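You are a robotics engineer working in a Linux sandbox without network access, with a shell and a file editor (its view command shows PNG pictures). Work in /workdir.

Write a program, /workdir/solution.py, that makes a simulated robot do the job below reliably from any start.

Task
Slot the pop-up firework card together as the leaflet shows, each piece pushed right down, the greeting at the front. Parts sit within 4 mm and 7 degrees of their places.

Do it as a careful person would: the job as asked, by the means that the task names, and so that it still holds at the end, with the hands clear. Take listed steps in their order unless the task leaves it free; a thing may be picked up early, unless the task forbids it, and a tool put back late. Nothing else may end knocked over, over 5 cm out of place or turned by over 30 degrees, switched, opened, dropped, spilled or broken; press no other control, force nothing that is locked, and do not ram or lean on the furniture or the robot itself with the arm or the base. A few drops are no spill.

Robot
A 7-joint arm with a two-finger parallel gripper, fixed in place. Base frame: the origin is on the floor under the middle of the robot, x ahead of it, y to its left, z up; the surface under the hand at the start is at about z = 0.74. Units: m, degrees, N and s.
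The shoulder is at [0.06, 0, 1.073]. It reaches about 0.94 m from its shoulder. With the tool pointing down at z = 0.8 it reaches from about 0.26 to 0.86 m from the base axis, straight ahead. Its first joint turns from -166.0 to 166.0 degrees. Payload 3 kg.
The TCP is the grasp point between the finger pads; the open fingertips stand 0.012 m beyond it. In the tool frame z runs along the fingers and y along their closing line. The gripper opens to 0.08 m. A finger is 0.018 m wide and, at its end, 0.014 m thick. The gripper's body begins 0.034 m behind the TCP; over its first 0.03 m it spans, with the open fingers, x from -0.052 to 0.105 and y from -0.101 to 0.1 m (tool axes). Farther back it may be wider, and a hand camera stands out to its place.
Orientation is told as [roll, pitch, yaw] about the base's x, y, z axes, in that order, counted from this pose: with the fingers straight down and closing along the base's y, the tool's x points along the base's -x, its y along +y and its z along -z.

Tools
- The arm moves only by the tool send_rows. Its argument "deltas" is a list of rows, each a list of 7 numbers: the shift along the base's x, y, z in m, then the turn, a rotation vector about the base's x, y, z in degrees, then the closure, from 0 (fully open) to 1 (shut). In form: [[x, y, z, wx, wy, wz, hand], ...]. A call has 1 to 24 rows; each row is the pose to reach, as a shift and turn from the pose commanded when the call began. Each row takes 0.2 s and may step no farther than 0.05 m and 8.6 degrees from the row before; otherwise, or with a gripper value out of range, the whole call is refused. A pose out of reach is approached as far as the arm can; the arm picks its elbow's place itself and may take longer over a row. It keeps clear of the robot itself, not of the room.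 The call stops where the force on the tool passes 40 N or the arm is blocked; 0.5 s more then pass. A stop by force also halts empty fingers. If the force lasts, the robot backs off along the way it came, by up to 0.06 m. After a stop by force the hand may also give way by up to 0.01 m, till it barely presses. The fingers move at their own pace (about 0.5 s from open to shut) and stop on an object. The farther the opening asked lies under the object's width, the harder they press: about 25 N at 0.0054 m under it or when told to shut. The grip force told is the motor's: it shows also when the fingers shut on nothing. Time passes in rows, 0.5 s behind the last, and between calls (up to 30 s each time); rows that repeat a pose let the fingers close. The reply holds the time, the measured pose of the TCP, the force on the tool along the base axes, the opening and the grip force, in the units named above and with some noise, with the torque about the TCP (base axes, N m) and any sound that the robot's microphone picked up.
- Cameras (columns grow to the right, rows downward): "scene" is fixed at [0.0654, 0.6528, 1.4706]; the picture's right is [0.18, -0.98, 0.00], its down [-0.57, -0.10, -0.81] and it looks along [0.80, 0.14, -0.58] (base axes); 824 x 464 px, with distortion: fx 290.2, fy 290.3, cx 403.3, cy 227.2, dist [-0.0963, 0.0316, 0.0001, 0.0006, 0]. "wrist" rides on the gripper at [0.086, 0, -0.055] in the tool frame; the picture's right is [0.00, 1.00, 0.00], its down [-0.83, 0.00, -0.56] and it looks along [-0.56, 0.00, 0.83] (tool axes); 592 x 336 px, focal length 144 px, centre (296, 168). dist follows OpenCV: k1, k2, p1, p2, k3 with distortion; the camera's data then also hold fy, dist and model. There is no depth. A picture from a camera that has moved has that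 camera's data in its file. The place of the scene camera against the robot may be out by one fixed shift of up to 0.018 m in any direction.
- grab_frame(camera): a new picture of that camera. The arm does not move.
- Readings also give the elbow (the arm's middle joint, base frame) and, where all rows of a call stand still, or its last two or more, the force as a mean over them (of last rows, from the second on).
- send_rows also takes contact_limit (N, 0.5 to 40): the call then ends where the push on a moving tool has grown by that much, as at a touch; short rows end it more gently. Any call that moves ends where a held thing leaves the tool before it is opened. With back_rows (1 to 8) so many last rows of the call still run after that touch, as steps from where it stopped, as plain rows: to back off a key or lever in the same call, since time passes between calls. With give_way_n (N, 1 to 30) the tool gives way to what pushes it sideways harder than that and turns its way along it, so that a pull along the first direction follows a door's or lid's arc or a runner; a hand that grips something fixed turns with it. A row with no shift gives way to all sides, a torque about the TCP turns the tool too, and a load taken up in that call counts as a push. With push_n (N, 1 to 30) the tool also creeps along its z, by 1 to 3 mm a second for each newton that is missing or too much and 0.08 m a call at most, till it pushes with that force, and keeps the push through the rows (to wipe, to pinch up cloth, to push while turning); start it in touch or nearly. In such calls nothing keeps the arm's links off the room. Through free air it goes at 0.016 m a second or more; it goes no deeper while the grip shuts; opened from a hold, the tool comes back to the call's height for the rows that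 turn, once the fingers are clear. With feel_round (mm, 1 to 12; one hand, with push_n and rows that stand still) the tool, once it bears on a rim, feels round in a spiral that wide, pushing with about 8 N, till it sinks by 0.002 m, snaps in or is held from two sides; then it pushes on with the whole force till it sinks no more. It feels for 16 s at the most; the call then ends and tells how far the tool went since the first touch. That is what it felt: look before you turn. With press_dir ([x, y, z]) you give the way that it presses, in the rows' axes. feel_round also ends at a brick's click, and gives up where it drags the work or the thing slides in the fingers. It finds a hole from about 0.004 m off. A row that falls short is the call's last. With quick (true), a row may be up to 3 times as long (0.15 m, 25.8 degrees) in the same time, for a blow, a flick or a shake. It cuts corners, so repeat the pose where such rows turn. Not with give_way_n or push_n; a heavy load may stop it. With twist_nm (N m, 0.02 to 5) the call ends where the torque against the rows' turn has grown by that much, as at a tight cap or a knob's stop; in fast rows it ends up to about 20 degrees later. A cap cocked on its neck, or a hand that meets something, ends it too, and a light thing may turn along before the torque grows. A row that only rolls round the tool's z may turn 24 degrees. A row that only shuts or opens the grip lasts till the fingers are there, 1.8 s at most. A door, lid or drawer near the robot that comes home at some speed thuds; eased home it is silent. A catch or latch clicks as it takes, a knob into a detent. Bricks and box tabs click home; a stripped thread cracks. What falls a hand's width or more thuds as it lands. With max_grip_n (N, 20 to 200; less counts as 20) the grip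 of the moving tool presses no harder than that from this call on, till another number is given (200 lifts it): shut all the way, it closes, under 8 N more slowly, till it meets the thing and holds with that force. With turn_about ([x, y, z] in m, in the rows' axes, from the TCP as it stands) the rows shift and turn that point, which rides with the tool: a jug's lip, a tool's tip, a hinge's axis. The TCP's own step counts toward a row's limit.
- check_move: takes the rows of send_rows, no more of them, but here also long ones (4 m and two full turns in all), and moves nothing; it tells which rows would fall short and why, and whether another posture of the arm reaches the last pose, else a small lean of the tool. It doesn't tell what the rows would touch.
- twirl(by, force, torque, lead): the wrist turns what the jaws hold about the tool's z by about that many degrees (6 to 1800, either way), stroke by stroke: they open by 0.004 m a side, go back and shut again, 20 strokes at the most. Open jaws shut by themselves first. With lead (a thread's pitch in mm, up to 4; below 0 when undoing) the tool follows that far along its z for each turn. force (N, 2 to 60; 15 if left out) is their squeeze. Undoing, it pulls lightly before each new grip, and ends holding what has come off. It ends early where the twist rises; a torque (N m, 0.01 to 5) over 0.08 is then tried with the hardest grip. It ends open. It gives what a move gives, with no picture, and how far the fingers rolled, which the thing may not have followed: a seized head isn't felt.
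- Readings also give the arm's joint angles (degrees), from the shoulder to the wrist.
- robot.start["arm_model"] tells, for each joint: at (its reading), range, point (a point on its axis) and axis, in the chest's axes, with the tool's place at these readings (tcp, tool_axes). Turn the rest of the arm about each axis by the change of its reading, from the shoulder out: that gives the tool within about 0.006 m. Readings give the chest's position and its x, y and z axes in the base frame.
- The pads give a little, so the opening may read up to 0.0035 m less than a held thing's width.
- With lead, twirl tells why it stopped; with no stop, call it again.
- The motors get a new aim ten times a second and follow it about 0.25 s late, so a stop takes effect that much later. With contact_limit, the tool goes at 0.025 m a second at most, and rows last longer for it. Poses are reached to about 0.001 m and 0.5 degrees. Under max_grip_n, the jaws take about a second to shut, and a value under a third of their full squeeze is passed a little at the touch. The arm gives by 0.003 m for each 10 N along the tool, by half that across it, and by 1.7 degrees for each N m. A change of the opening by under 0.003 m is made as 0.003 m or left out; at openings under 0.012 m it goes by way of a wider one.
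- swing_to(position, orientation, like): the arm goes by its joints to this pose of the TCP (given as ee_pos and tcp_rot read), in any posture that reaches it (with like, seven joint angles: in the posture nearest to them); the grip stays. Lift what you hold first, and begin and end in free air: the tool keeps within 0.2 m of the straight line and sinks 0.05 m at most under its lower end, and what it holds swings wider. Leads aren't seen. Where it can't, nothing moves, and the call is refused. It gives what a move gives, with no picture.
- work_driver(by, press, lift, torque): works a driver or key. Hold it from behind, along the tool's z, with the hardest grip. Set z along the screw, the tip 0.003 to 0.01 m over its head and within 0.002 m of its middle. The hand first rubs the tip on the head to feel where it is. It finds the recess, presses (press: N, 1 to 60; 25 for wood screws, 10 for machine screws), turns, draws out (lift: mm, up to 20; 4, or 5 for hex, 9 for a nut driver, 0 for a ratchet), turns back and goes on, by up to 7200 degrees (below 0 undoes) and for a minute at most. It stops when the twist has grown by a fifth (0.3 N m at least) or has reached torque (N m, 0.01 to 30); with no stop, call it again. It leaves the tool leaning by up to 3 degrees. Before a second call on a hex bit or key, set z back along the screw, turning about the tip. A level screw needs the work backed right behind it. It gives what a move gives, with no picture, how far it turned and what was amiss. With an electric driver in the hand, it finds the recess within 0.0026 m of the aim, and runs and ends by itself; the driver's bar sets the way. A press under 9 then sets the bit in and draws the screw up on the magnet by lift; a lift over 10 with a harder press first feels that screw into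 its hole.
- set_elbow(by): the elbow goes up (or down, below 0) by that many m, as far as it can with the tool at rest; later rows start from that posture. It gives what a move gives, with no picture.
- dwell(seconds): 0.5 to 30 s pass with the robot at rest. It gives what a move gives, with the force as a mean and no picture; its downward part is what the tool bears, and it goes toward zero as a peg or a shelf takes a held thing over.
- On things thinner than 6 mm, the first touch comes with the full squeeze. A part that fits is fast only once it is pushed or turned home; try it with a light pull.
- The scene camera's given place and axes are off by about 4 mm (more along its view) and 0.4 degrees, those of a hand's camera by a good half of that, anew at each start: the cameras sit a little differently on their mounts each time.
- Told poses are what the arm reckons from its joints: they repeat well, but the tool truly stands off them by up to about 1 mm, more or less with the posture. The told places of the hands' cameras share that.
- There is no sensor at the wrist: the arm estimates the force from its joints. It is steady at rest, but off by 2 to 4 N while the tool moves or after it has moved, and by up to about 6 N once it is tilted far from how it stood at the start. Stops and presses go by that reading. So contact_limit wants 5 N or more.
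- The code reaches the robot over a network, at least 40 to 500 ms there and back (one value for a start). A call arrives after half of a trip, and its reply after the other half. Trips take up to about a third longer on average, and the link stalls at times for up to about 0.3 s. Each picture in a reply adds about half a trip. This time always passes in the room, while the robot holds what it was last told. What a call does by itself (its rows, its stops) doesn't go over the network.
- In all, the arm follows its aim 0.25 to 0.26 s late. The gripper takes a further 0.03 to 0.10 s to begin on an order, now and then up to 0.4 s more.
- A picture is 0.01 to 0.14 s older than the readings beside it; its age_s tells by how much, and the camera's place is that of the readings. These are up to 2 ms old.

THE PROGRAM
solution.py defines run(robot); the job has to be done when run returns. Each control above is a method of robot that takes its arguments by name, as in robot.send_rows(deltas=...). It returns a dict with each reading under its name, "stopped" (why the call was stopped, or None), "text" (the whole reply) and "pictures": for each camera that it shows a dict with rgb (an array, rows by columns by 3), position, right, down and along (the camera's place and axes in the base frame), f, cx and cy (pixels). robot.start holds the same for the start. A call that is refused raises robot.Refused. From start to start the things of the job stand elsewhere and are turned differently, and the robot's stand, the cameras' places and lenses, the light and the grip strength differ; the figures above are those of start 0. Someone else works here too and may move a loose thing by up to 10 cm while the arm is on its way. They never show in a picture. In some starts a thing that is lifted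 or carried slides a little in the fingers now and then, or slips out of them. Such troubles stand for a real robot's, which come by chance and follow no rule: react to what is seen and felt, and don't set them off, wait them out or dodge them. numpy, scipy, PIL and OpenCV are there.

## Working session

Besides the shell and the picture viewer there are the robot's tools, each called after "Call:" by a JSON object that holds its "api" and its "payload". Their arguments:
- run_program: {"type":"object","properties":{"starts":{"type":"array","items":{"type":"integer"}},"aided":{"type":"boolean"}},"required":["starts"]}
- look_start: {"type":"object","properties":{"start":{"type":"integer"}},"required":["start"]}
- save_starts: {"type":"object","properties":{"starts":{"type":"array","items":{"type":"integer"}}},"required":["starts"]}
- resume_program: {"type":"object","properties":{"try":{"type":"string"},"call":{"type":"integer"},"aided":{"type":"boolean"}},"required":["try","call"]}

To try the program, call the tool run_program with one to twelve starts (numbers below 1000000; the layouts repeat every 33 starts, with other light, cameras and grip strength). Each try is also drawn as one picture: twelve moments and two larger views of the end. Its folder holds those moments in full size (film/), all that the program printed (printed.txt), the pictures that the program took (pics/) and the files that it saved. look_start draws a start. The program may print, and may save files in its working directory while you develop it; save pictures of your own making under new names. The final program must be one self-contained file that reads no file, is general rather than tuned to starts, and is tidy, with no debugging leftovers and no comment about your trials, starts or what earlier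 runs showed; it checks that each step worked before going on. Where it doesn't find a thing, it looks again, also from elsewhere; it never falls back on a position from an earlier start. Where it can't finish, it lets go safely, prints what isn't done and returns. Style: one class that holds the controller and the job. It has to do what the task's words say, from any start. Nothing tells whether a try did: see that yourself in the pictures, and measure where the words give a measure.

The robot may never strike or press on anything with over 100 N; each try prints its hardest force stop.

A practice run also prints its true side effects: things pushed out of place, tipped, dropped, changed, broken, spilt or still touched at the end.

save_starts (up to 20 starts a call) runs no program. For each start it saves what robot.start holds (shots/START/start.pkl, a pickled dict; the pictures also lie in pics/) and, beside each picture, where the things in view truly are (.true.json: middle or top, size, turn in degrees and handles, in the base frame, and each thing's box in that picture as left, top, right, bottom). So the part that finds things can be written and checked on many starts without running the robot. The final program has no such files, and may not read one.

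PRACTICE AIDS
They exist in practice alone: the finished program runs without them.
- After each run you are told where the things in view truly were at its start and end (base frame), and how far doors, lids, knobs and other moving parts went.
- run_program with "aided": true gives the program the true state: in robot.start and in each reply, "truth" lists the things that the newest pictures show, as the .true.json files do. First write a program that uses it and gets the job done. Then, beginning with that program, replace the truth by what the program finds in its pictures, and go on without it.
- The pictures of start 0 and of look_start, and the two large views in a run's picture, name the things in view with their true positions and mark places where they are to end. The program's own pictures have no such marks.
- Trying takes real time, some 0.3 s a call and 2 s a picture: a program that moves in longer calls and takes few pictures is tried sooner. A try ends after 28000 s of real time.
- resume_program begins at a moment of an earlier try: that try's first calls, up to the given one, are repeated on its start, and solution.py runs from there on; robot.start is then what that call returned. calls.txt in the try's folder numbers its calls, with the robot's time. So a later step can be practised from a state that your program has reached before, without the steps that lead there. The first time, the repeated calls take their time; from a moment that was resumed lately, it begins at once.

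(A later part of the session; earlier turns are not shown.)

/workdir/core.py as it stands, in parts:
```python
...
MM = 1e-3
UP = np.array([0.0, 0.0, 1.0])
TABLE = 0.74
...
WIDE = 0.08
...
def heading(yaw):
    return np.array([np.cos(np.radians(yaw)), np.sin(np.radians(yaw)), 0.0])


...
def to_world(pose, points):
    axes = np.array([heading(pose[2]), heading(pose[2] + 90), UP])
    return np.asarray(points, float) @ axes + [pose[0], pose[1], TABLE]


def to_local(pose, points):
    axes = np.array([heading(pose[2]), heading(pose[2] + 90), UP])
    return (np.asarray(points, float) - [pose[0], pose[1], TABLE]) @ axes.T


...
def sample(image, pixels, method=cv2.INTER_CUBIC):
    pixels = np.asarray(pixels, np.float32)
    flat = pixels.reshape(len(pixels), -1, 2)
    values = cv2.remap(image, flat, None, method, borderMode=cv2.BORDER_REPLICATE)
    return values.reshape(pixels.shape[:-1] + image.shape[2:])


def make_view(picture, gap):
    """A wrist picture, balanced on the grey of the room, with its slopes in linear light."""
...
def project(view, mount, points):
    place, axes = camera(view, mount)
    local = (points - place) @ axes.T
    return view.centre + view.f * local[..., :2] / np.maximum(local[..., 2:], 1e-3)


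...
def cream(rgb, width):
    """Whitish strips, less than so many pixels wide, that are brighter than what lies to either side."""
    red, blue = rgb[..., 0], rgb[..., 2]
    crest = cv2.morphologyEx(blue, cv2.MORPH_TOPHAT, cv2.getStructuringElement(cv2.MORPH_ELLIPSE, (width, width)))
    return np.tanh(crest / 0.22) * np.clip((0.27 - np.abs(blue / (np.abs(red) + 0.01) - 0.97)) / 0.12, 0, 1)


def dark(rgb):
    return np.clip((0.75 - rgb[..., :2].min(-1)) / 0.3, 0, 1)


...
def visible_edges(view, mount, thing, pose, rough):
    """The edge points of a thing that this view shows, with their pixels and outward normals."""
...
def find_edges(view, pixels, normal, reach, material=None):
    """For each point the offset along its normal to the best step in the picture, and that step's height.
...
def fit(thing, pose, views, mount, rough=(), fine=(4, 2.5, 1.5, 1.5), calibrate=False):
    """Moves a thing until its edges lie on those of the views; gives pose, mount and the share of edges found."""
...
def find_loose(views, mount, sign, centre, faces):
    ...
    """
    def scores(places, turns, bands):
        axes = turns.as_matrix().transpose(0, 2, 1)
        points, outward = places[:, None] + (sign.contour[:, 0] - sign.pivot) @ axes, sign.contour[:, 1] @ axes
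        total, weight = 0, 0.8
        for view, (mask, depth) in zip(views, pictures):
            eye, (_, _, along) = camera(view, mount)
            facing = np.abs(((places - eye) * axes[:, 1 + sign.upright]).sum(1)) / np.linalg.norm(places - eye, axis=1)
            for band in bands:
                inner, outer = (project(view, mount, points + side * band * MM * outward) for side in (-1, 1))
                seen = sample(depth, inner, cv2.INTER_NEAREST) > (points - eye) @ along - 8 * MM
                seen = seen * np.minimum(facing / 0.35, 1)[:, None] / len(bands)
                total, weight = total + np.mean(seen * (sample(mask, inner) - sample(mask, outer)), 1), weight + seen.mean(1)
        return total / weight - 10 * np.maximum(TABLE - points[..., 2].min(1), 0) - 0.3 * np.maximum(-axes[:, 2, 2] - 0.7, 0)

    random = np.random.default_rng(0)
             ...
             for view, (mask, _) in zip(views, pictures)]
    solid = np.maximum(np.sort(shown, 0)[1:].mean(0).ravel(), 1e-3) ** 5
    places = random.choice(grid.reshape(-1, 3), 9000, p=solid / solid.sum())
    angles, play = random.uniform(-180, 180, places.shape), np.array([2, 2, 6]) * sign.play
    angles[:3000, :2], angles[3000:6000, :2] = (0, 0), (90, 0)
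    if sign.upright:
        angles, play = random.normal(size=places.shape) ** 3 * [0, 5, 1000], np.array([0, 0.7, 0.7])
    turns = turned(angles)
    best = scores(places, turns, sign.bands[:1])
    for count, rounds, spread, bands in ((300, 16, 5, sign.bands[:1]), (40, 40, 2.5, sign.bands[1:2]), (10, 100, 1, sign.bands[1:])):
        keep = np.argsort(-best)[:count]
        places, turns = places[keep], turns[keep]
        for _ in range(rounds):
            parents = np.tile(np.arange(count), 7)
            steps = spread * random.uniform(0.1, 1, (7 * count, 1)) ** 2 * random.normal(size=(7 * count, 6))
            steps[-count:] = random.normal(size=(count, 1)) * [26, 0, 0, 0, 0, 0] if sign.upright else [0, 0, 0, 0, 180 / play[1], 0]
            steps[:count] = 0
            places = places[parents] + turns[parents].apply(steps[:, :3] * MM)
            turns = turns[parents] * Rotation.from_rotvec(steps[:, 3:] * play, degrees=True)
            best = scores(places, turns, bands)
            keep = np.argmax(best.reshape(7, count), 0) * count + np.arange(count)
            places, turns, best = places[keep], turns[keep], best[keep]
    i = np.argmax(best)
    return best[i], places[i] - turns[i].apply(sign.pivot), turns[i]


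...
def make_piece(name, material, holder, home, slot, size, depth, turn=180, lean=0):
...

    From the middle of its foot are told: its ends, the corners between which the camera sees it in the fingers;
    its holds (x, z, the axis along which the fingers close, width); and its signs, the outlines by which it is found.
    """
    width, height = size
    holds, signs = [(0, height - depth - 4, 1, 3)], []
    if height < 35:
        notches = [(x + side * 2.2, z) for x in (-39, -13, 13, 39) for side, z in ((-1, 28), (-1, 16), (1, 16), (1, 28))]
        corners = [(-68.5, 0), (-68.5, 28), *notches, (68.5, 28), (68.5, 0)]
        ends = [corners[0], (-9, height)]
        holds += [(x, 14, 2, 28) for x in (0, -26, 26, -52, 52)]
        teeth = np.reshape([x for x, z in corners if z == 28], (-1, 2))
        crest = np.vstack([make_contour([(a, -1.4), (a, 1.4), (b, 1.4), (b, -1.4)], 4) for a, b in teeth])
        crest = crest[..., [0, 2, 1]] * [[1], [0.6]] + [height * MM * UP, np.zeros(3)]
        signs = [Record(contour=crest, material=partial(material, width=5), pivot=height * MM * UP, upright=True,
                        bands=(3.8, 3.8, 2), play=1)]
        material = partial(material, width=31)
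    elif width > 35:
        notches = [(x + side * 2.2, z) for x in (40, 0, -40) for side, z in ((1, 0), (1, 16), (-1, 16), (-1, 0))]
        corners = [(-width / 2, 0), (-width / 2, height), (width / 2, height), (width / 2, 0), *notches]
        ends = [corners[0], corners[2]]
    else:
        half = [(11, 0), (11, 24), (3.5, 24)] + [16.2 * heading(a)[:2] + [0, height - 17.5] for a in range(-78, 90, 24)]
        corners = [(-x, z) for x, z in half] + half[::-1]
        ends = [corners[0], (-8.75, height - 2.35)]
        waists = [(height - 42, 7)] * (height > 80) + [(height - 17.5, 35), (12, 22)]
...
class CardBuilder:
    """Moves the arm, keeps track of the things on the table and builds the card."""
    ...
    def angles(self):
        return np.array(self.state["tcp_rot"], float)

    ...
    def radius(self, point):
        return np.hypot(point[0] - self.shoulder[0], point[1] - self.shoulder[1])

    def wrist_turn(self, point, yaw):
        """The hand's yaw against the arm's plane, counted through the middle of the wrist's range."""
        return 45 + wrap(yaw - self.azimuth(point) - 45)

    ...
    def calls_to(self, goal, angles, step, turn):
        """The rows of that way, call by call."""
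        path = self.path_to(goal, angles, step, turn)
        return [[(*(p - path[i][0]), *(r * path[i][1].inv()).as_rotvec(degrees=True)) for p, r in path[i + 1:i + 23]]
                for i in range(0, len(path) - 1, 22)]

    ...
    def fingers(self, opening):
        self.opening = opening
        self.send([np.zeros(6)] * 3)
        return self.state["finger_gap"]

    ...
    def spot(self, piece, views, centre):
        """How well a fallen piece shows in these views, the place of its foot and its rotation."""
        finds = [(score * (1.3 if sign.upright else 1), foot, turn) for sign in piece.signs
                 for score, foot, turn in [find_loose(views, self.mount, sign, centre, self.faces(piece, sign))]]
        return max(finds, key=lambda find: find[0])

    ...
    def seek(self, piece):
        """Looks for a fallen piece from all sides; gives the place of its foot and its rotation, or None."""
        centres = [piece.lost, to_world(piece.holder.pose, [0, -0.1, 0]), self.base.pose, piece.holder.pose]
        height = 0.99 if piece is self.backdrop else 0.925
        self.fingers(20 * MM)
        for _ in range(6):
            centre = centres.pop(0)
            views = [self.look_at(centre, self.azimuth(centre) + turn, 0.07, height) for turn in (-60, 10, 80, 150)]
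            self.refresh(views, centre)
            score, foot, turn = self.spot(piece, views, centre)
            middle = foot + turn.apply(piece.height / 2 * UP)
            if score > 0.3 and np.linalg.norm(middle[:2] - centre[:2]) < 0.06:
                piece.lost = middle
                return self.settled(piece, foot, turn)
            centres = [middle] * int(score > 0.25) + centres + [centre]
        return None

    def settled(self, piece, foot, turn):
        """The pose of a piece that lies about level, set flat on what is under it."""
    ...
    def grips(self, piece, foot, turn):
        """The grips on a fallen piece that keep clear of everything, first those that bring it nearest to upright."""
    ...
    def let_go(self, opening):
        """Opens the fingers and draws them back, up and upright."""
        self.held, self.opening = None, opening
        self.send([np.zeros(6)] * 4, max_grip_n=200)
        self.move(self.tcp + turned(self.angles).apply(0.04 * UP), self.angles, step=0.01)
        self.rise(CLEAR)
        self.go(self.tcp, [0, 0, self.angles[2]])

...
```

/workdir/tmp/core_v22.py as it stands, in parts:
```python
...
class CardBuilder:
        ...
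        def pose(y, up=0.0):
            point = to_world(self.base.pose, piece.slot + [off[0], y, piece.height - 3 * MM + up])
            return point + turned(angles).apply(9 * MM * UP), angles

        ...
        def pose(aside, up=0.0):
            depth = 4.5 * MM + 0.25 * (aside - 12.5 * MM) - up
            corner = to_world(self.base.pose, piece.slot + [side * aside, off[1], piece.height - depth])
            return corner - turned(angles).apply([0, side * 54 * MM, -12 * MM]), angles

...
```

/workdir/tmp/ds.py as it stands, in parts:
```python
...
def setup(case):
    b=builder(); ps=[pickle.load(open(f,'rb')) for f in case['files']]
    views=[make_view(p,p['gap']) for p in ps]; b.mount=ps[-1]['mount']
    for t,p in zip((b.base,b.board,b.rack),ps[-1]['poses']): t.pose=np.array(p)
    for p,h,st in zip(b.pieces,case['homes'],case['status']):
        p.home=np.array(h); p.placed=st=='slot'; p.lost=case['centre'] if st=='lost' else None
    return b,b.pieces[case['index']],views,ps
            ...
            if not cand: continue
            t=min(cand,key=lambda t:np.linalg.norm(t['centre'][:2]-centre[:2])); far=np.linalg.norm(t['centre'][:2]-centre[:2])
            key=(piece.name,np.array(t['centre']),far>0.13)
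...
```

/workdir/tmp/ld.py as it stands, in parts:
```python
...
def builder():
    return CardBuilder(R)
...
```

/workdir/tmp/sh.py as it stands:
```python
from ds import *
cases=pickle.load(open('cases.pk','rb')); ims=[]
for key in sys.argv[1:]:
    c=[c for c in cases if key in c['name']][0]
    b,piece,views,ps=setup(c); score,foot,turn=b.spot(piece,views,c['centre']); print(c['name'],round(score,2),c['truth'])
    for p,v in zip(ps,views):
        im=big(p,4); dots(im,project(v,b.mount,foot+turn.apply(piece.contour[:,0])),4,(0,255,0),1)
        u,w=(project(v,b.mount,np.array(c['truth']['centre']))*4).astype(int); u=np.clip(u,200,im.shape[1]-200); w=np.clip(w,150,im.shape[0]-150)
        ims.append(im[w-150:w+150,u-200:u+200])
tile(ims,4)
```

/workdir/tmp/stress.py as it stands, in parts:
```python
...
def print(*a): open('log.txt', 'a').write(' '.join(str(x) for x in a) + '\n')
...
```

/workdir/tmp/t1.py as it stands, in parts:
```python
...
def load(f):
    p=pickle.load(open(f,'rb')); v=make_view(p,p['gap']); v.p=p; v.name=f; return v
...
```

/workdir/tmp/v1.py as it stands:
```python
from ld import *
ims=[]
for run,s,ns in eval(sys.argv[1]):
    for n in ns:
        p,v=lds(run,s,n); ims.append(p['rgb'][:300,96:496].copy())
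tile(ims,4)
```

View /workdir/tmp/m.png

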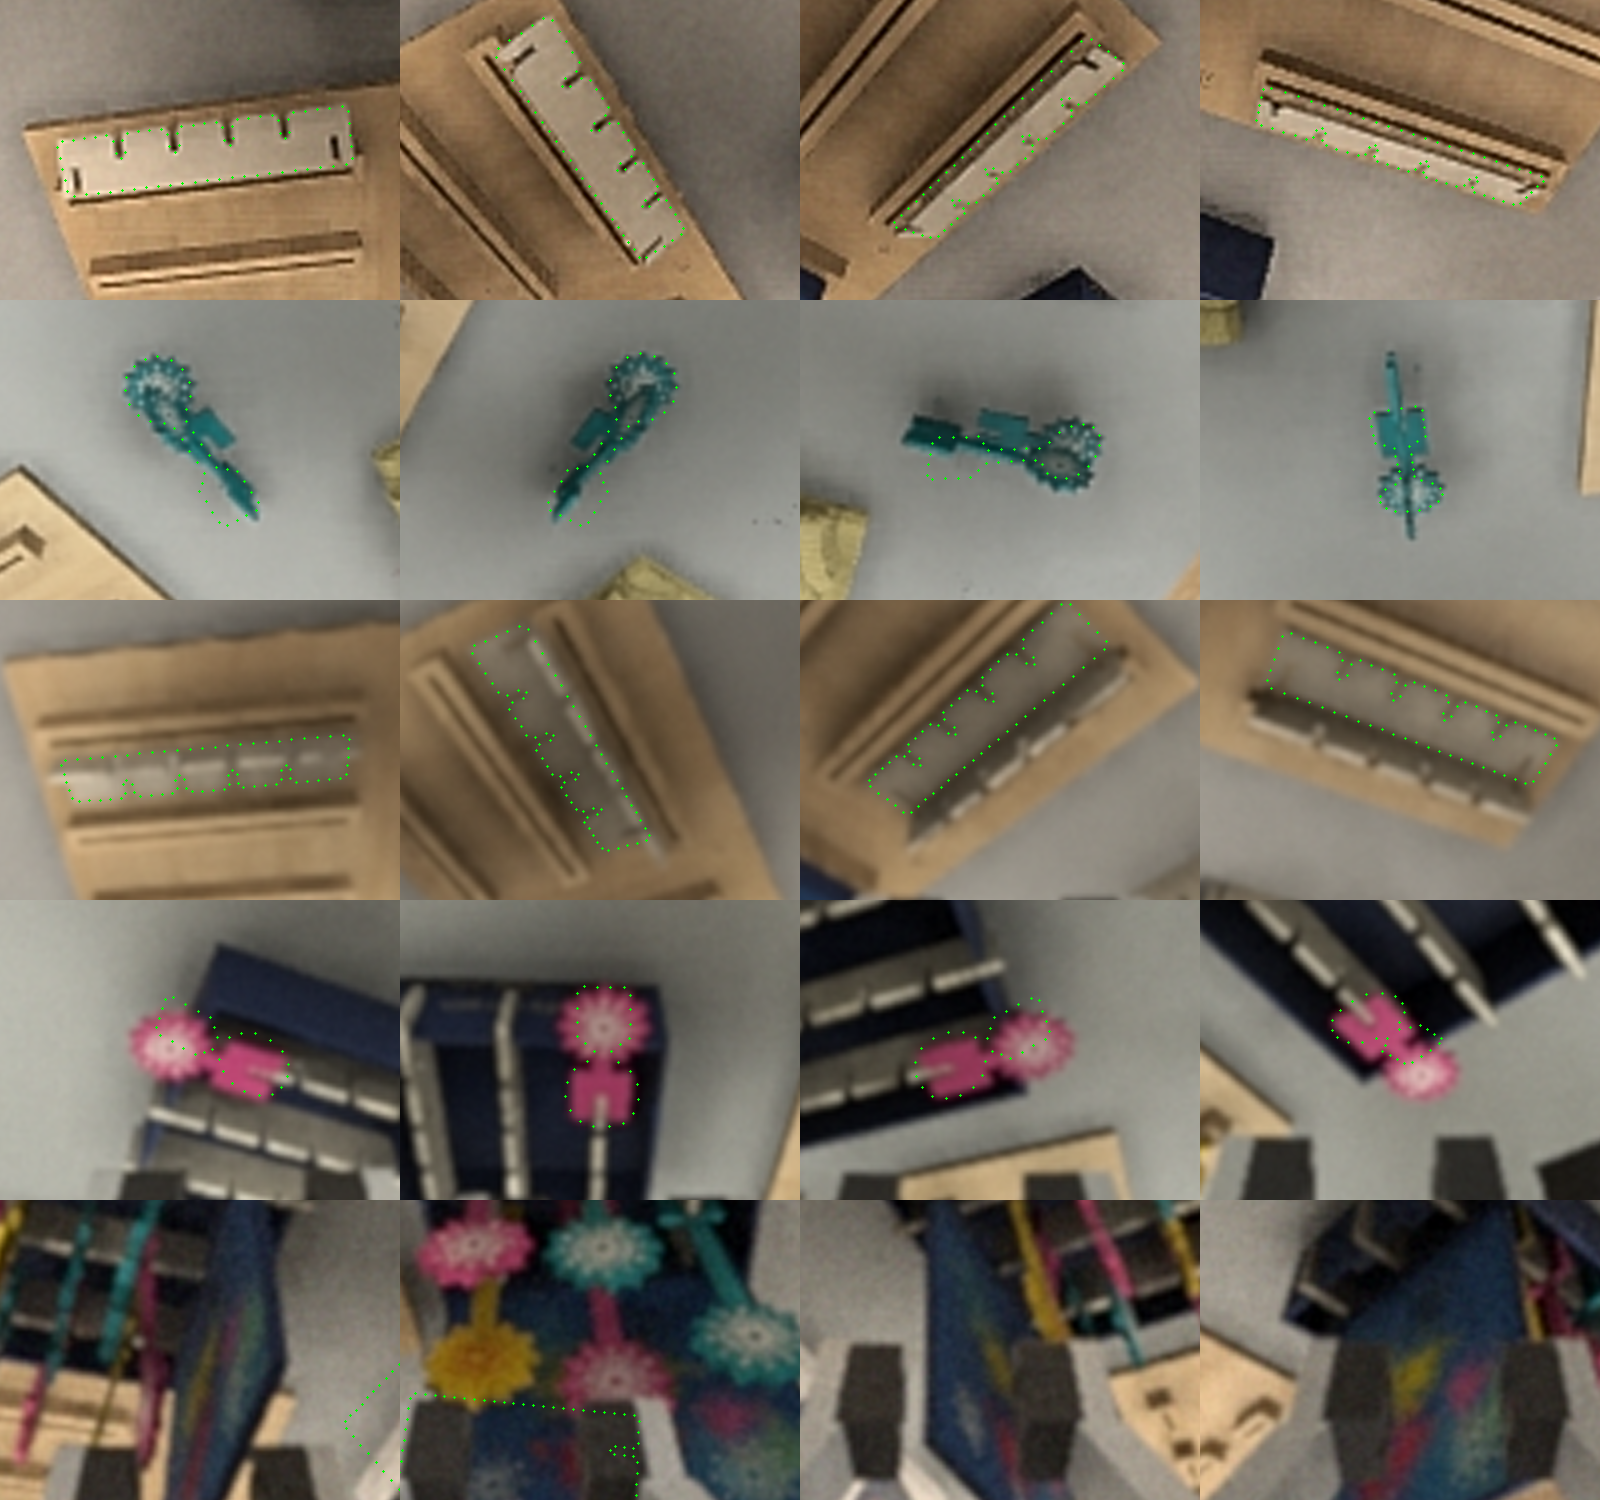

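```bash
cd /workdir && python3 - <<'E'
s=open('core.py').read()
def rep(a,b):
    global s
    assert s.count(a)==1,(s.count(a),a)
    s=s.replace(a,b)
rep("    def scores(places, turns, bands):\n","    def evidence(places, turns, bands):\n")
rep("total, weight = 0, 0.8","total, weight = 0, 0")
rep('''        return total / weight - 10 * np.maximum(TABLE - points[..., 2].min(1), 0) - 0.3 * np.maximum(-axes[:, 2, 2] - 0.7, 0)
''','''        odd = 10 * np.maximum(TABLE - points[..., 2].min(1), 0) + 0.3 * np.maximum(-axes[:, 2, 2] - 0.7, 0)
        return (total - 0.1 * weight) / len(views) - odd, total / (weight + 0.2 * len(views)) - odd
''')
rep("best = scores(places, turns, sign.bands[:1])","best, _ = evidence(places, turns, sign.bands[:1])")
rep("            best = scores(places, turns, bands)\n","            best, clarity = evidence(places, turns, bands)\n")
rep("places, turns, best = places[keep], turns[keep], best[keep]","places, turns, best, clarity = places[keep], turns[keep], best[keep], clarity[keep]")
rep("    return best[i], places[i] - turns","    return clarity[i], places[i] - turns")
rep('''def dark(rgb):''','''def lit_cream(rgb):
    return cream(rgb, 31) * np.clip((rgb[..., 2] - 0.6) / 0.5, 0.4, 1)


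def dark(rgb):''')
rep("        material = partial(material, width=31)\n","        material = lit_cream\n")
open('core.py','w').write(s)
s=open('tmp/ds.py').read()
rep("            t=min(cand,","            cand=[t for t in cand if t['tilt']>3 or not any(np.linalg.norm(t['centre']-to_world(p.holder.pose,np.array(h)+p.height/2*UP))<0.02 for p,h in zip(b.pieces[:3],homes) if p is not piece and b.pieces.index(p)>b.pieces.index(piece))] or cand\n            t=min(cand,")
open('tmp/ds.py','w').write(s)
E
cd tmp; time OMP_NUM_THREADS=1 OPENBLAS_NUM_THREADS=1 timeout 570 python3 ev.py
```

```text
027_start9 v106 medium teal            [-456  -33   17] tilt  83 far   8 | score 0.30 err   9.5 tilt 112 
027_start9 v134 medium teal            [-455  -41   17] tilt  86 far   0 | score 0.31 err   2.4 tilt 108 
027_start9 v151 medium pink            [-436  -35    3] tilt  92 far  38 | score 0.64 err  98.7 tilt  89 [-341  -61   12]
040_start26 v110 backdrop              [ 1 37 95] tilt   2 far  30 | score 0.24 err 160.1 tilt  87 [ 92 168 105]
040_start27 v017 left strut            [162 -51  19] tilt 129 far  17 | score 0.25 err   6.4 tilt  90 
040_start27 v022 middle strut          [159 -50  18] tilt 123 far  10 | score 0.27 err  42.4 tilt  92 [121 -62   4]
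040_start27 v027 right strut           [159 -50  18] tilt 123 far   9 | score 0.51 err  48.0 tilt   0 [206 -56  23]
040_start27 v089 short teal            [-32 -67  32] tilt   2 far  77 | score 0.28 err   1.6 tilt   4 
040_start28 v019 left strut            [13 -8 31] tilt  90 far  53 | score 0.27 err   2.0 tilt  92 
040_start28 v024 middle strut          [240 -36  18] tilt 124 far  24 | score 0.24 err   4.4 tilt  92 
040_start28 v029 right strut           [239 -36  18] tilt 123 far  24 | score 0.25 err   1.6 tilt 106 
040_start28 v135 medium pink           [ 55 -12  45] tilt  39 far  14 | score 0.30 err   2.0 tilt  43 
040_start29 v103 backdrop              [178   8  24] tilt  90 far  63 | score 0.30 err   3.5 tilt  89 
042_start19 v000 left strut            [136  -5   1] tilt  90 far   0 | score 0.32 err  53.0 tilt 110 [188 -10   9]
042_start19 v004 left strut            [172 -31   1] tilt  90 far  14 | score 0.20 err   3.8 tilt  94 
042_start19 v008 left strut            [247  17  18] tilt  54 far   1 | score 0.37 err 115.8 tilt  90 [134  -6   4]
042_start19 v036 left strut            [234  15  21] tilt  34 far   8 | score 0.18 err 110.6 tilt 102 [268  14 126]
042_start19 v044 left strut            [225  15  23] tilt   0 far   8 | score 0.27 err   2.0 tilt   0 
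042_start19 v048 middle strut          [244  16  10] tilt  90 far  59 | score 0.33 err  24.6 tilt   0 [223  15  22]
042_start19 v052 middle strut          [255   7  10] tilt  90 far  68 | score 0.18 err 136.6 tilt  66 [270 -66 124]
042_start19 v060 middle strut          [255 -51  10] tilt  90 far  23 | score 0.24 err   3.0 tilt  90 
042_start19 v064 middle strut          [216  12  24] tilt  90 far   1 | score 0.29 err   3.2 tilt  87 
052_start24 v008 backdrop              [280 107  32] tilt  63 far 107 | score 0.33 err  15.7 tilt 103 [281  92  27]
056_start34 v029 right strut           [239  47  20] tilt 134 far  44 | score 0.29 err   0.2 tilt 125 
056_start34 v033 right strut           [199 -17  10] tilt  90 far  10 | score 0.29 err   2.5 tilt  91 
056_start34 v045 right strut           [192 -33  10] tilt  90 far   3 | score 0.28 err   4.8 tilt 103 
056_start35 v035 short pink            [-40 -57  51] tilt  90 far  18 | score 0.37 err   6.4 tilt  99 
056_start35 v163 tall yellow           [-217  113  132] tilt   0 far  63 | score 0.23 err  82.3 tilt   7 [-236   52   80]
056_start36 v021 middle strut          [ 87 -11   1] tilt  90 far  86 | score 0.22 err 132.1 tilt   1 [89 85 92]
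056_start36 v025 middle strut          [ 87 -12   1] tilt  90 far 177 | score 0.39 err 186.6 tilt   0 [104 174  -6]
056_start37 v029 right strut           [237 -43  21] tilt 144 far  45 | score 0.22 err   4.9 tilt 110 
056_start37 v033 right strut           [225 -47  10] tilt  90 far  73 | score 0.27 err   4.2 tilt 104 
056_start37 v046 right strut           [ -2 -58  52] tilt  90 far   1 | score 0.27 err   1.9 tilt  91 
056_start37 v050 right strut           [248  -9  11] tilt   0 far 100 | score 0.21 err 160.6 tilt  94 [ 247 -111  135]
056_start39 v027 right strut           [241 -24  11] tilt   0 far  70 | score 0.20 err 177.1 tilt   2 [188 116 107]
056_start39 v031 right strut           [244 -67  18] tilt 126 far   1 | score 0.18 err 114.6 tilt  94 [212 -20 117]
056_start39 v035 right strut           [249 -99  10] tilt  90 far  55 | score 0.29 err   2.8 tilt  86 
056_start40 v023 middle strut          [166 -90  18] tilt 125 far   0 | score 0.31 err   0.6 tilt 109 
056_start40 v031 middle strut          [ 111 -109    1] tilt  90 far  14 | score 0.24 err   3.3 tilt  90 
good 125 of 150 near; score pct [0.2  0.31 0.43] err [1.66 1.19] time 3.2
real	4m38.682s
user	8m28.476s
sys	0m21.665s
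```

```bash
cd /workdir/tmp && cat > t15.py <<'E'
from ds import *
cases=pickle.load(open('cases.pk','rb'))
for c in cases:
    if c['index']>2 or c['far']>0.1 or (c['truth']['tilt']<45 and '042_start19 v044' not in c['name']): continue
    b,piece,views,ps=setup(c); t=c['truth']; out=[]
    cen=np.array(t['centre'])
    if t['tilt']<45: cen=to_world(b.base.pose,np.array([242,16,10])*MM)
    pts=cen+np.array([-52,-26,0,26,52])[:,None]*MM*heading(t['yaw'])
    for v in views:
        px=project(v,b.mount,pts); rgb=np.median(sample(v.rgb,px),0); loc=np.median(sample(cv2.blur(v.rgb[...,0],(41,41)),px))
        out.append('%.2f %.2f %.2f|'%(rgb[2],rgb[2]/rgb[0],rgb[0]/loc))
    print(c['name'][:17],'%3d z%2d'%(t['tilt'],c['rel'][2]*1e3),*out)
E
python3 t15.py
```

```text
040_start27 v017  129 z19 0.83 0.87 1.20| 0.72 0.86 1.22| 1.18 0.91 1.42| 1.25 0.93 1.37|
040_start27 v022  123 z18 0.94 0.89 1.20| 0.73 0.87 1.18| 1.05 0.90 1.27| 1.11 0.90 1.21|
040_start27 v027  123 z18 0.93 0.87 1.31| 0.73 0.86 1.26| 1.04 0.90 1.33| 1.11 0.91 1.28|
040_start28 v019   90 z31 1.10 0.94 2.55| 0.54 0.80 1.88| 0.74 0.85 2.06| 0.88 0.88 1.78|
040_start28 v024  124 z18 0.80 0.85 1.07| 0.66 0.85 1.15| 1.03 0.89 1.36| 1.03 0.88 1.40|
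040_start28 v029  123 z18 0.81 0.85 1.08| 0.66 0.85 1.14| 1.02 0.89 1.33| 1.02 0.89 1.36|
042_start19 v000   90 z 1 1.00 0.88 1.25| 0.73 0.84 1.28| 0.83 0.87 1.24| 0.94 0.90 1.26|
042_start19 v004   90 z 1 1.02 0.89 1.16| 0.82 0.86 1.22| 0.82 0.86 1.17| 0.91 0.89 1.17|
042_start19 v008   54 z18 0.87 0.85 1.06| 0.67 0.83 1.11| 0.71 0.84 1.03| 0.79 0.84 1.05|
042_start19 v044    0 z23 0.96 0.88 1.21| 0.53 0.82 0.99| 0.58 0.86 1.04| 0.71 0.86 1.10|
042_start19 v048   90 z10 0.82 0.86 0.97| 0.59 0.83 1.03| 0.55 0.84 1.05| 0.62 0.84 1.07|
042_start19 v052   90 z10 0.53 0.82 0.94| 0.70 0.85 1.06| 0.68 0.86 1.03| 0.77 0.86 1.18|
042_start19 v060   90 z10 0.91 0.89 1.18| 0.73 0.85 1.20| 0.66 0.84 1.08| 0.82 0.87 1.12|
042_start19 v064   90 z24 1.12 0.91 1.21| 0.83 0.87 1.24| 0.89 0.88 1.22| 1.00 0.90 1.26|
056_start34 v029  134 z20 0.97 0.87 1.13| 0.69 0.80 1.24| 0.81 0.82 1.38| 0.88 0.85 1.18|
056_start34 v033   90 z10 0.75 0.84 1.15| 0.69 0.82 1.18| 0.96 0.88 1.26| 0.96 0.89 1.15|
056_start34 v045   90 z10 0.76 0.82 1.19| 0.72 0.85 1.22| 0.96 0.89 1.26| 0.99 0.90 1.18|
056_start36 v021   90 z 1 0.30 2.19 0.40| 0.63 0.87 1.61| 0.65 0.89 1.35| 0.78 0.87 1.38|
056_start37 v029  144 z21 1.09 0.88 1.12| 0.66 0.83 1.10| 0.68 0.82 1.18| 0.79 0.83 1.22|
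056_start37 v033   90 z10 0.70 0.82 1.09| 0.84 0.86 1.15| 0.97 0.90 1.13| 0.95 0.89 1.21|
056_start37 v041   90 z10 0.83 0.83 1.14| 0.75 0.83 1.25| 0.93 0.85 1.27| 1.04 0.89 1.19|
056_start37 v046   90 z52 1.09 0.88 1.45| 0.80 0.86 1.93| 0.93 0.86 1.35| 1.02 0.89 1.34|
056_start39 v031  126 z18 0.95 0.87 1.20| 0.68 0.84 1.19| 0.76 0.84 1.10| 0.84 0.85 1.07|
056_start39 v035   90 z10 0.89 0.87 1.15| 0.75 0.84 1.15| 0.81 0.86 1.22| 0.84 0.87 1.19|
056_start39 v040   90 z52 1.03 0.88 1.45| 0.76 0.84 1.89| 0.97 0.88 1.44| 0.92 0.88 1.36|
056_start40 v023  125 z18 1.11 0.90 1.20| 0.81 0.86 1.24| 0.96 0.89 1.37| 1.04 0.89 1.38|
056_start40 v027   90 z10 0.95 0.85 1.24| 0.75 0.85 1.27| 0.90 0.88 1.23| 0.98 0.89 1.23|
056_start40 v031   90 z 1 1.12 0.89 1.31| 0.80 0.85 1.33| 0.81 0.85 1.24| 0.94 0.88 1.23|
056_start40 v036   90 z52 1.12 0.90 1.46| 0.72 0.85 1.98| 0.89 0.86 1.44| 1.04 0.91 1.46|
```

```bash
cd /workdir && python3 - <<'E'
s=open('core.py').read()
def rep(a,b):
    global s
    assert s.count(a)==1,(s.count(a),a)
    s=s.replace(a,b)
rep('''def lit_cream(rgb):
    return cream(rgb, 31) * np.clip((rgb[..., 2] - 0.6) / 0.5, 0.4, 1)


''','')
rep("        material = lit_cream\n","        material = partial(material, width=31)\n")
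rep('''        odd = 10 * np.maximum(TABLE - points[..., 2].min(1), 0) + 0.3 * np.maximum(-axes[:, 2, 2] - 0.7, 0)
''','''        low = points[..., 2].min(1) - sign.upright * sign.pivot[2] - TABLE
        odd = 10 * np.maximum(-low, 0) + 5 * np.maximum(low - 0.055, 0) + 0.3 * np.maximum(-axes[:, 2, 2] - 0.7, 0)
''')
open('core.py','w').write(s)
E
cd tmp; time OMP_NUM_THREADS=1 OPENBLAS_NUM_THREADS=1 timeout 570 python3 ev.py "c['index']<3"; sed -i 's/for p,v in zip(ps,views):/for p,v in list(zip(ps,views))[:4]:/' sh.py; python3 sh.py "056_start36 v021" "056_start37 v046" "056_start40 v069" "052_start24 v008"
```

```text
040_start27 v017 left strut            [162 -51  19] tilt 129 far  17 | score 0.35 err   3.7 tilt 100 
040_start27 v027 right strut           [159 -50  18] tilt 123 far   9 | score 0.51 err  48.0 tilt   0 [206 -56  23]
042_start19 v000 left strut            [136  -5   1] tilt  90 far   0 | score 0.46 err  53.1 tilt 111 [188 -10   9]
042_start19 v036 left strut            [234  15  21] tilt  34 far   8 | score 0.28 err   8.3 tilt  81 
042_start19 v044 left strut            [225  15  23] tilt   0 far   8 | score 0.35 err  18.4 tilt 100 [242  16  15]
042_start19 v048 middle strut          [244  16  10] tilt  90 far  59 | score 0.34 err  24.6 tilt   0 [223  15  22]
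056_start37 v050 right strut           [248  -9  11] tilt   0 far 100 | score 0.18 err 152.8 tilt  89 [ 246 -113  123]
056_start39 v027 right strut           [241 -24  11] tilt   0 far  70 | score 0.47 err  44.8 tilt 120 [245 -68  20]
056_start40 v023 middle strut          [166 -90  18] tilt 125 far   0 | score 0.43 err   0.7 tilt 107 
056_start40 v031 middle strut          [ 111 -109    1] tilt  90 far  14 | score 0.29 err   3.9 tilt  93 
good 40 of 49 near; score pct [0.29 0.36 0.45] err [2.13 3.09] time 5.3
056_start36 v021 middle strut 0.34 {'name': 'slotted card strut', 'centre': [0.603, 0.371, 0.741], 'size': [0.137, 0.003, 0.028], 'yaw': 48.0, 'tilt': 90, 'foot_top_z': [0.74, 0.743]}
056_start37 v046 right strut 0.39 {'name': 'slotted card strut', 'centre': [0.589, 0.304, 0.792], 'size': [0.137, 0.003, 0.028], 'yaw': 139.0, 'tilt': 90, 'foot_top_z': [0.79, 0.793]}
056_start40 v069 medium teal 0.37 {'name': 'medium firework cut-out', 'centre': [0.564, 0.378, 0.785], 'size': [0.035, 0.003, 0.09], 'yaw': -46.0, 'tilt': 0, 'foot_top_z': [0.74, 0.83]}
052_start24 v008 backdrop 0.34 {'name': 'night sky backdrop', 'centre': [0.823, 0.254, 0.772], 'size': [0.121, 0.003, 0.138], 'yaw': -67.0, 'tilt': 63, 'foot_top_z': [0.74, 0.804]}
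real	2m21.070s
user	4m14.062s
sys	0m16.575s
```

View /workdir/tmp/m.png

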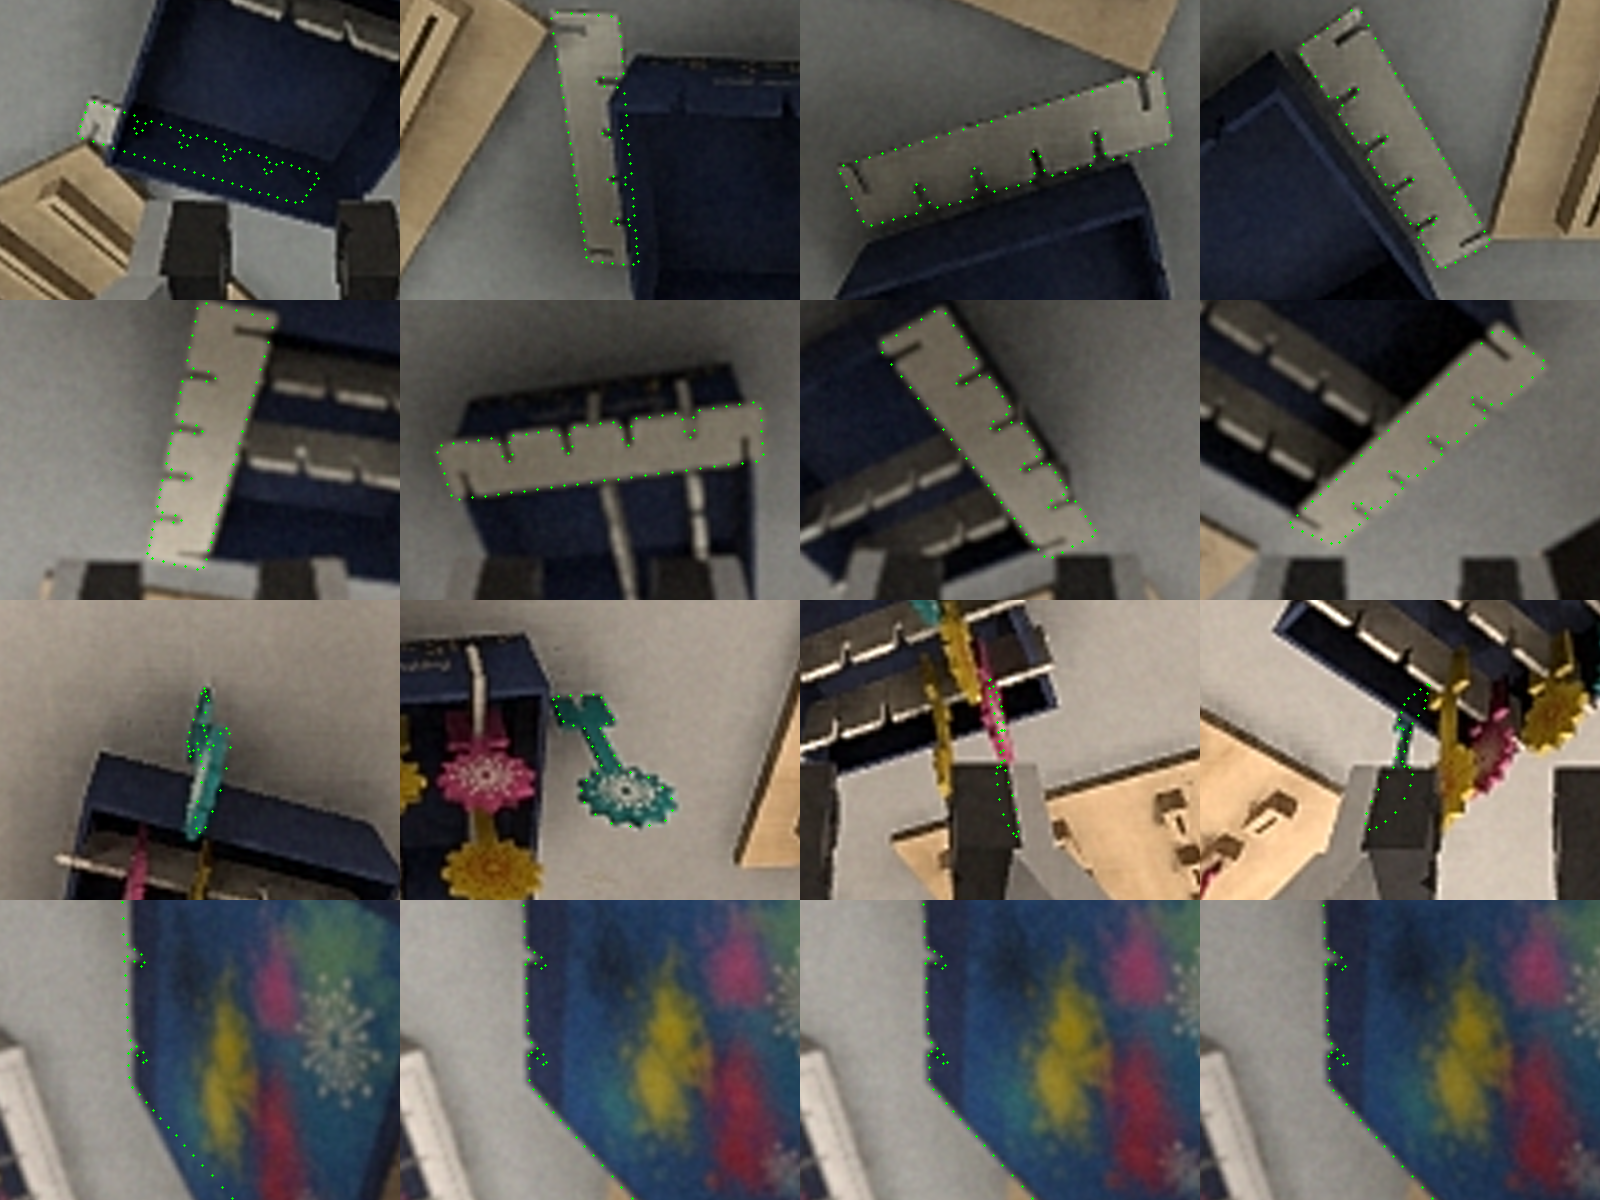

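```bash
cd /workdir && python3 - <<'E'
s=open('core.py').read()
def rep(a,b):
    global s
    assert s.count(a)==1,(s.count(a),a)
    s=s.replace(a,b)
rep('''        height = 0.99 if piece is self.backdrop else 0.925
        self.fingers(20 * MM)
''','''        height = 0.99 if piece is self.backdrop else 0.925
        self.fingers(WIDE)
''')
rep("0.07, height) for turn in (-60, 10, 80, 150)]","0.06, height) for turn in range(-80, 171, 50)]")
rep("        corners = [(-68.5, 0), (-68.5, 28), *notches, (68.5, 28), (68.5, 0)]\n",
"        hooks = [(x + side * 2, z) for x in (61, -61) for side, z in ((1, 0), (1, 12), (-1, 12), (-1, 0))]\n        corners = [(-68.5, 0), (-68.5, 28), *notches, (68.5, 28), (68.5, 0), *hooks]\n")
rep("        self.held, self.opening = None, opening\n","        self.held, self.opening = None, min(max(opening, self.state[\"finger_gap\"] + 12 * MM), WIDE)\n")
open('core.py','w').write(s)
E
grep -A22 "DROP short pink" runs/056_start35/log.txt | cut -c1-170; cd tmp; python3 v1.py "[(56,35,range(39,43))]"
cat > t16.py <<'E'
from ds import *
cases=pickle.load(open('cases.pk','rb'))
c=[c for c in cases if '056_start35 v098' in c['name']][0]
b,piece,views,ps=setup(c); score,foot,turn=b.spot(piece,views,c['centre']); piece.lost=foot
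foot,turn=b.settled(piece,foot,turn)
g=sorted(b.grips(piece,foot,turn),key=lambda g:-g.merit)
for x in g[:120:4][:14]: print(round(x.merit,1),x.opening,x.angles.round(),x.stands,round(b.wrist_turn(x.tcp,x.angles[2])),round(b.radius(x.tcp),3))
E
python3 t16.py; grep -n check_move ../runs/056_start35/calls.txt | sed -n 1,12p | cut -c1-100
```

```text
! DROP short pink cut-out call 190 v 35 [-41. -39. 222.]
Trouble: dropped.
   loose 0.44371041655540466 [0.512 0.383 0.803]
! seek v38 c201 0.44 [-39. -59.  57.] yaw 2 roll 0 tilt 99 err [-0. -1.  6.] 90
!  scoop w68 rp -55,0 ready ok
  track v039 base False 0.51 [ 3.03  3.95 -2.12] (array([1.3, 1.6]), -0.0)
  track v040 base True 0.94 [-0.3   0.06  0.01] (array([1. , 1.6]), 0.0)
 locate base True [  0.563   0.381 -43.945] (array([1.2, 1.7]), 0.1)
  track v042 base False 0.47 [0.23 0.05 0.05] (array([1.2, 1.7]), 0.1)
  track v043 base True 0.85 [-0.37 -0.32  0.04] (array([0.8, 1.4]), 0.1)
 locate base True [  0.563   0.381 -43.998] (array([0.9, 1.7]), 0.0)
  track v045 base False 0.47 [ 0.03  0.34 -0.09] (array([0.9, 1.7]), 0.0)
  track v046 base True 0.92 [ 0.71  0.04 -0.05] (array([1.6, 1.8]), -0.1)
  track v047 base True 0.58 [-0.65 -0.27  0.03] (array([0.9, 1.5]), -0.0)
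   slide [ 0.91 -4.2  -5.04]
   insert True off [0.1 0.2 3.5] [ 0.1 -0.   0.2] [-1.3, 1.4, 3.4]
   CARD -40,0/0 0,-1/0 40,-1/0 | +14,-1/165 
short yellow cut-out clock 299.1 call 244
  track v049 cut-out board False 0.59 [-1.57  0.77  0.24] (array([-1.2,  2.6]), 0.6)
  track v050 cut-out board True 0.61 [ 1.37 -0.87 -0.23] (array([0.2, 1.8]), 0.3)
  track v051 base True 0.81 [ 0.64 -0.   -0.32] (array([1.6, 0.5]), 0.7)
  track v052 base True 0.61 [-0.96 -0.06  0.06] (array([0.6, 0.4]), 0.7)
   slide [-0.36  0.33  0.32]
9.1 0.019 [ -0. -20.  47.] True -31 0.642
1.0 0.019 [   0.    0. -133.] False 149 0.642
0.7 0.019 [   0.    0. -133.] False 149 0.644
0.3 0.019 [   0.    0. -133.] False 149 0.636
0.2 0.047 [   0.    0. -133.] False 148 0.619
-0.0 0.034 [   0.    0. -133.] False 151 0.672
-0.2 0.047 [ 0.  0. 47.] False -32 0.626
-0.3 0.034 [   0.    0. -133.] False 151 0.675
-0.3 0.019 [   0.  -10. -133.] False 149 0.64
-0.5 0.019 [  0. -10.  47.] False -31 0.641
-0.7 0.034 [ 0.  0. 47.] False -29 0.678
-0.8 0.019 [   0.   20. -133.] False 149 0.643
-0.8 0.047 [   0.  -10. -133.] False 148 0.619
-1.0 0.047 [   0.   10. -133.] False 148 0.62
202:202 255.0 s check_move
526:526 607.0 s check_move
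575:575 672.4 s check_move
576:576 672.4 s check_move
622:622 728.9 s check_move
623:623 729.0 s check_move
669:669 786.0 s check_move
670:670 786.0 s check_move
717:717 845.1 s check_move
718:718 845.1 s check_move
764:764 902.0 s check_move
765:765 902.1 s check_move
```

View /workdir/tmp/m.png

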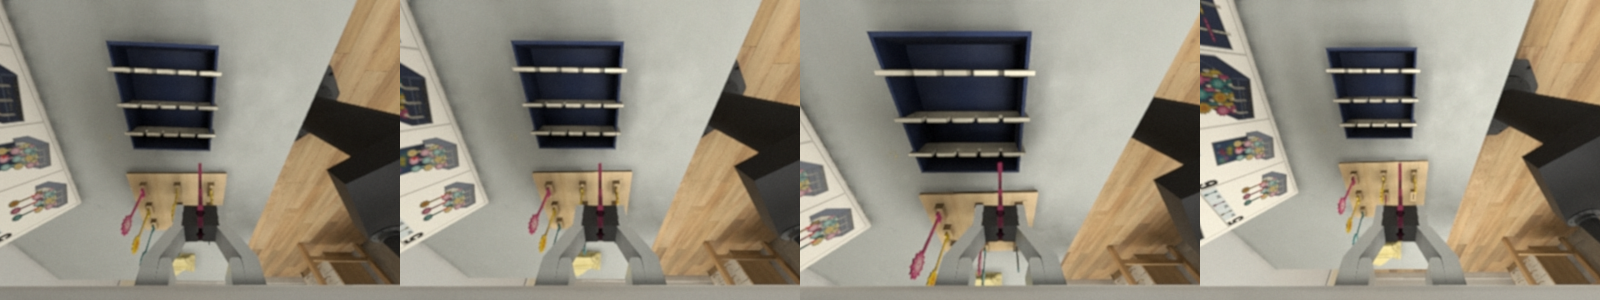

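```bash
cd /workdir && cat > solution.py <<'E'
exec(open('/workdir/core.py').read()) if False else None
E
cat core.py > solution.py; cat >> solution.py <<'E'

def run(robot):
    b = CardBuilder(robot)
    for pitch in (-20, -15, -10):
        tcp = np.array([0.19, 0.628, 0.757])
        rows = [[*map(float, row), 0.5] for row in b.calls_to(tcp, (0, pitch, 47), 0.1, 25)[0]]
        print(pitch, len(rows), robot.check_move(deltas=rows)["text"][:400])
    print(robot.start['joint angles'], b.tcp, b.angles)
E
cd tmp; cat > t17.py <<'E'
from ld import *
import glob
b=builder()
for d in sorted(glob.glob('/workdir/runs/045_*'))+['/workdir/runs/056_start35','/workdir/runs/056_start39']:
    rows=[]; last=None
    for f in sorted(glob.glob(d+'/v*.pkl')):
        p=pickle.load(open(f,'rb'))
        if not p['tag'].startswith('put'): last=None; continue
        v=make_view(p,p['gap']); pose,_,share=fit(b.base,np.array(p['poses'][0]),[v],p['mount'])
        pl,px,n=visible_edges(v,p['mount'],b.base,pose,False); off,h=find_edges(v,px,n,2.5)
        if last is not None:
            ex=np.abs(pl[:,0])>0.066; rows.append([share,np.median(off[ex]),np.median(off[~ex]),*((to_local(last,np.r_[pose[:2],0])[:2])*1e3),pose[2]-last[2],lastshare,lastoff])
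        last=pose if last is None else None; lastshare=share; lastoff=np.median(off)
    if rows: r=np.array(rows); print(d[-7:],len(r),'low share min/mean %.2f %.2f'%(r[:,0].min(),r[:,0].mean()),'off',r[:,1:3].mean(0).round(2),'low-high mean',r[:,3:6].mean(0).round(2),'max',np.abs(r[:,3:6]).max(0).round(2),'high %.2f off %.2f'%(r[:,6].mean(),r[:,7].mean()))
E
python3 t17.py
```

```text
start19 13 low share min/mean 0.77 0.89 off [0.08 0.06] low-high mean [ 0.08 -0.1  -0.02] max [0.6  0.42 0.3 ] high 0.90 off 0.00
start20 2 low share min/mean 0.66 0.77 off [0.13 0.04] low-high mean [-0.18 -0.05 -0.07] max [0.22 0.15 0.24] high 0.90 off 0.17
start23 13 low share min/mean 0.82 0.91 off [-0.03 -0.05] low-high mean [-0.05 -0.08 -0.05] max [1.58 1.25 0.43] high 0.91 off -0.08
start24 12 low share min/mean 0.75 0.90 off [0.01 0.01] low-high mean [ 0.04 -0.1  -0.01] max [0.47 0.47 0.12] high 0.91 off -0.03
start25 13 low share min/mean 0.83 0.91 off [0.03 0.03] low-high mean [ 0.08 -0.08 -0.01] max [0.51 0.42 0.13] high 0.90 off -0.01
start26 3 low share min/mean 0.65 0.76 off [ 0.21 -0.  ] low-high mean [-0.01 -0.09  0.07] max [0.38 0.15 0.14] high 0.95 off 0.14
start27 13 low share min/mean 0.80 0.90 off [-0.02  0.  ] low-high mean [-0.09 -0.08 -0.02] max [0.62 0.42 0.17] high 0.90 off -0.03
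start28 13 low share min/mean 0.85 0.92 off [0.02 0.02] low-high mean [ 0.01 -0.07  0.03] max [0.38 0.31 0.11] high 0.91 off 0.00
start29 13 low share min/mean 0.71 0.82 off [0.05 0.08] low-high mean [ 0.1  -0.12  0.02] max [0.54 0.37 0.22] high 0.90 off 0.01
start30 13 low share min/mean 0.77 0.87 off [0. 0.] low-high mean [ 0.04 -0.11 -0.02] max [0.34 0.57 0.13] high 0.90 off -0.01
start31 13 low share min/mean 0.84 0.90 off [0.02 0.03] low-high mean [-0.11  0.    0.03] max [0.41 0.33 0.2 ] high 0.90 off -0.01
start32 13 low share min/mean 0.82 0.91 off [-0.    0.01] low-high mean [-0.14 -0.02  0.  ] max [0.43 0.44 0.1 ] high 0.91 off -0.03
start35 15 low share min/mean 0.47 0.78 off [0.16 0.15] low-high mean [ 0.08  0.02 -0.05] max [1.94 4.01 0.36] high 0.79 off 0.14
start39 11 low share min/mean 0.62 0.73 off [ 0.03 -0.04] low-high mean [-0.04  0.06  0.03] max [0.4  0.34 0.08] high 0.73 off -0.02
```

Call:
{"api": "resume_program", "payload": {"try": "056_start35", "call": 574}}

```text
start 35: the program ran to its end; ended at 670 s after 3 calls; force stops 0; side effects: none; picture: runs/057_start35/film.png
truly, at the start (base frame, m): pop-up card base middle [0.552, 0.376, 0.765], turned 108.0 degrees; slotted card strut middle [0.662, 0.202, 0.763], turned 55.0 degrees; slotted card strut middle [0.711, 0.167, 0.763], turned 55.0 degrees; slotted card strut middle [0.76, 0.133, 0.763], turned 55.0 degrees; short firework cut-out middle [0.332, 0.499, 0.781], turned -43.0 degrees; short firework cut-out middle [0.381, 0.454, 0.781], turned -43.0 degrees; short firework cut-out middle [0.284, 0.543, 0.781], turned -43.0 degrees; medium firework cut-out middle [0.432, 0.509, 0.794], turned -43.0 degrees; medium firework cut-out middle [0.335,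 0.598, 0.794], turned -43.0 degrees; medium firework cut-out middle [0.383, 0.553, 0.794], turned -43.0 degrees; tall firework cut-out middle [0.387, 0.655, 0.807], turned -43.0 degrees; tall firework cut-out middle [0.484, 0.565, 0.807], turned -43.0 degrees; tall firework cut-out middle [0.436, 0.61, 0.807], turned -43.0 degrees; night sky backdrop middle [0.782, 0.267, 0.818], turned -35.0 degrees; strut board middle [0.734, 0.2, 0.751], turned -35.0 degrees; cut-out board middle [0.383, 0.553, 0.751], turned -43.0 degrees
truly, at the end (base frame, m): pop-up card base middle [0.564, 0.382, 0.765], turned -44.0 degrees; slotted card strut middle [0.536, 0.41, 0.776], turned 46.0 degrees; slotted card strut middle [0.564, 0.382, 0.776], turned 46.0 degrees; slotted card strut middle [0.593, 0.355, 0.776], turned 46.0 degrees; short firework cut-out middle [0.548, 0.344, 0.774], turned 135.0 degrees; short firework cut-out middle [0.322, 0.735, 0.741], turned 168.0 degrees; short firework cut-out middle [0.317, 0.66, 0.748], turned 19.0 degrees; medium firework cut-out middle [0.525, 0.399, 0.811], turned -44.0 degrees; medium firework cut-out middle [0.192, 0.63, 0.741], turned -43.0 degrees; tall firework cut-out middle [0.386, 0.655, 0.807], turned -43.0 degrees; tall firework cut-out middle [0.482, 0.564, 0.807], turned -43.0 degrees; tall firework cut-out middle [0.433, 0.608, 0.807], turned -43.0 degrees; night sky backdrop middle [0.781, 0.267, 0.818], turned -35.0 degrees; yellow baby t-shirt middle [0.178, 0.831, 0.748], its own corners (two of the hem, then the upper outer ends) [[0.072, 0.801, 0.742], [0.077, 0.796, 0.755], [0.082, 0.902, 0.745], [0.087, 0.914, 0.749]], the middle of its top edge [0.179, 0.721, 0.761], 32% lying open; cut-out board middle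 [0.383, 0.555, 0.751], turned -43.0 degrees
-20 9 would fall short: row 9 (row 9: joint 7 at its end (1 is at the shoulder); short by 0.004 m and 68.0 degrees; another posture of the arm reaches the last pose)
-15 8 would fall short: row 8 (row 8: joint 7 at its end (1 is at the shoulder); short by 0.005 m and 72.0 degrees; another posture of the arm reaches the last pose)
-10 8 would fall short: row 8 (row 8: joint 7 at its end (1 is at the shoulder); short by 0.005 m and 75.0 degrees; another posture of the arm reaches the last pose)
[75.5, 31.5, 1.3, 95.9, -1.1, 52.3, -152.1] [0.2177 0.661  0.9248] [   0.     0.3 -130.6]
```

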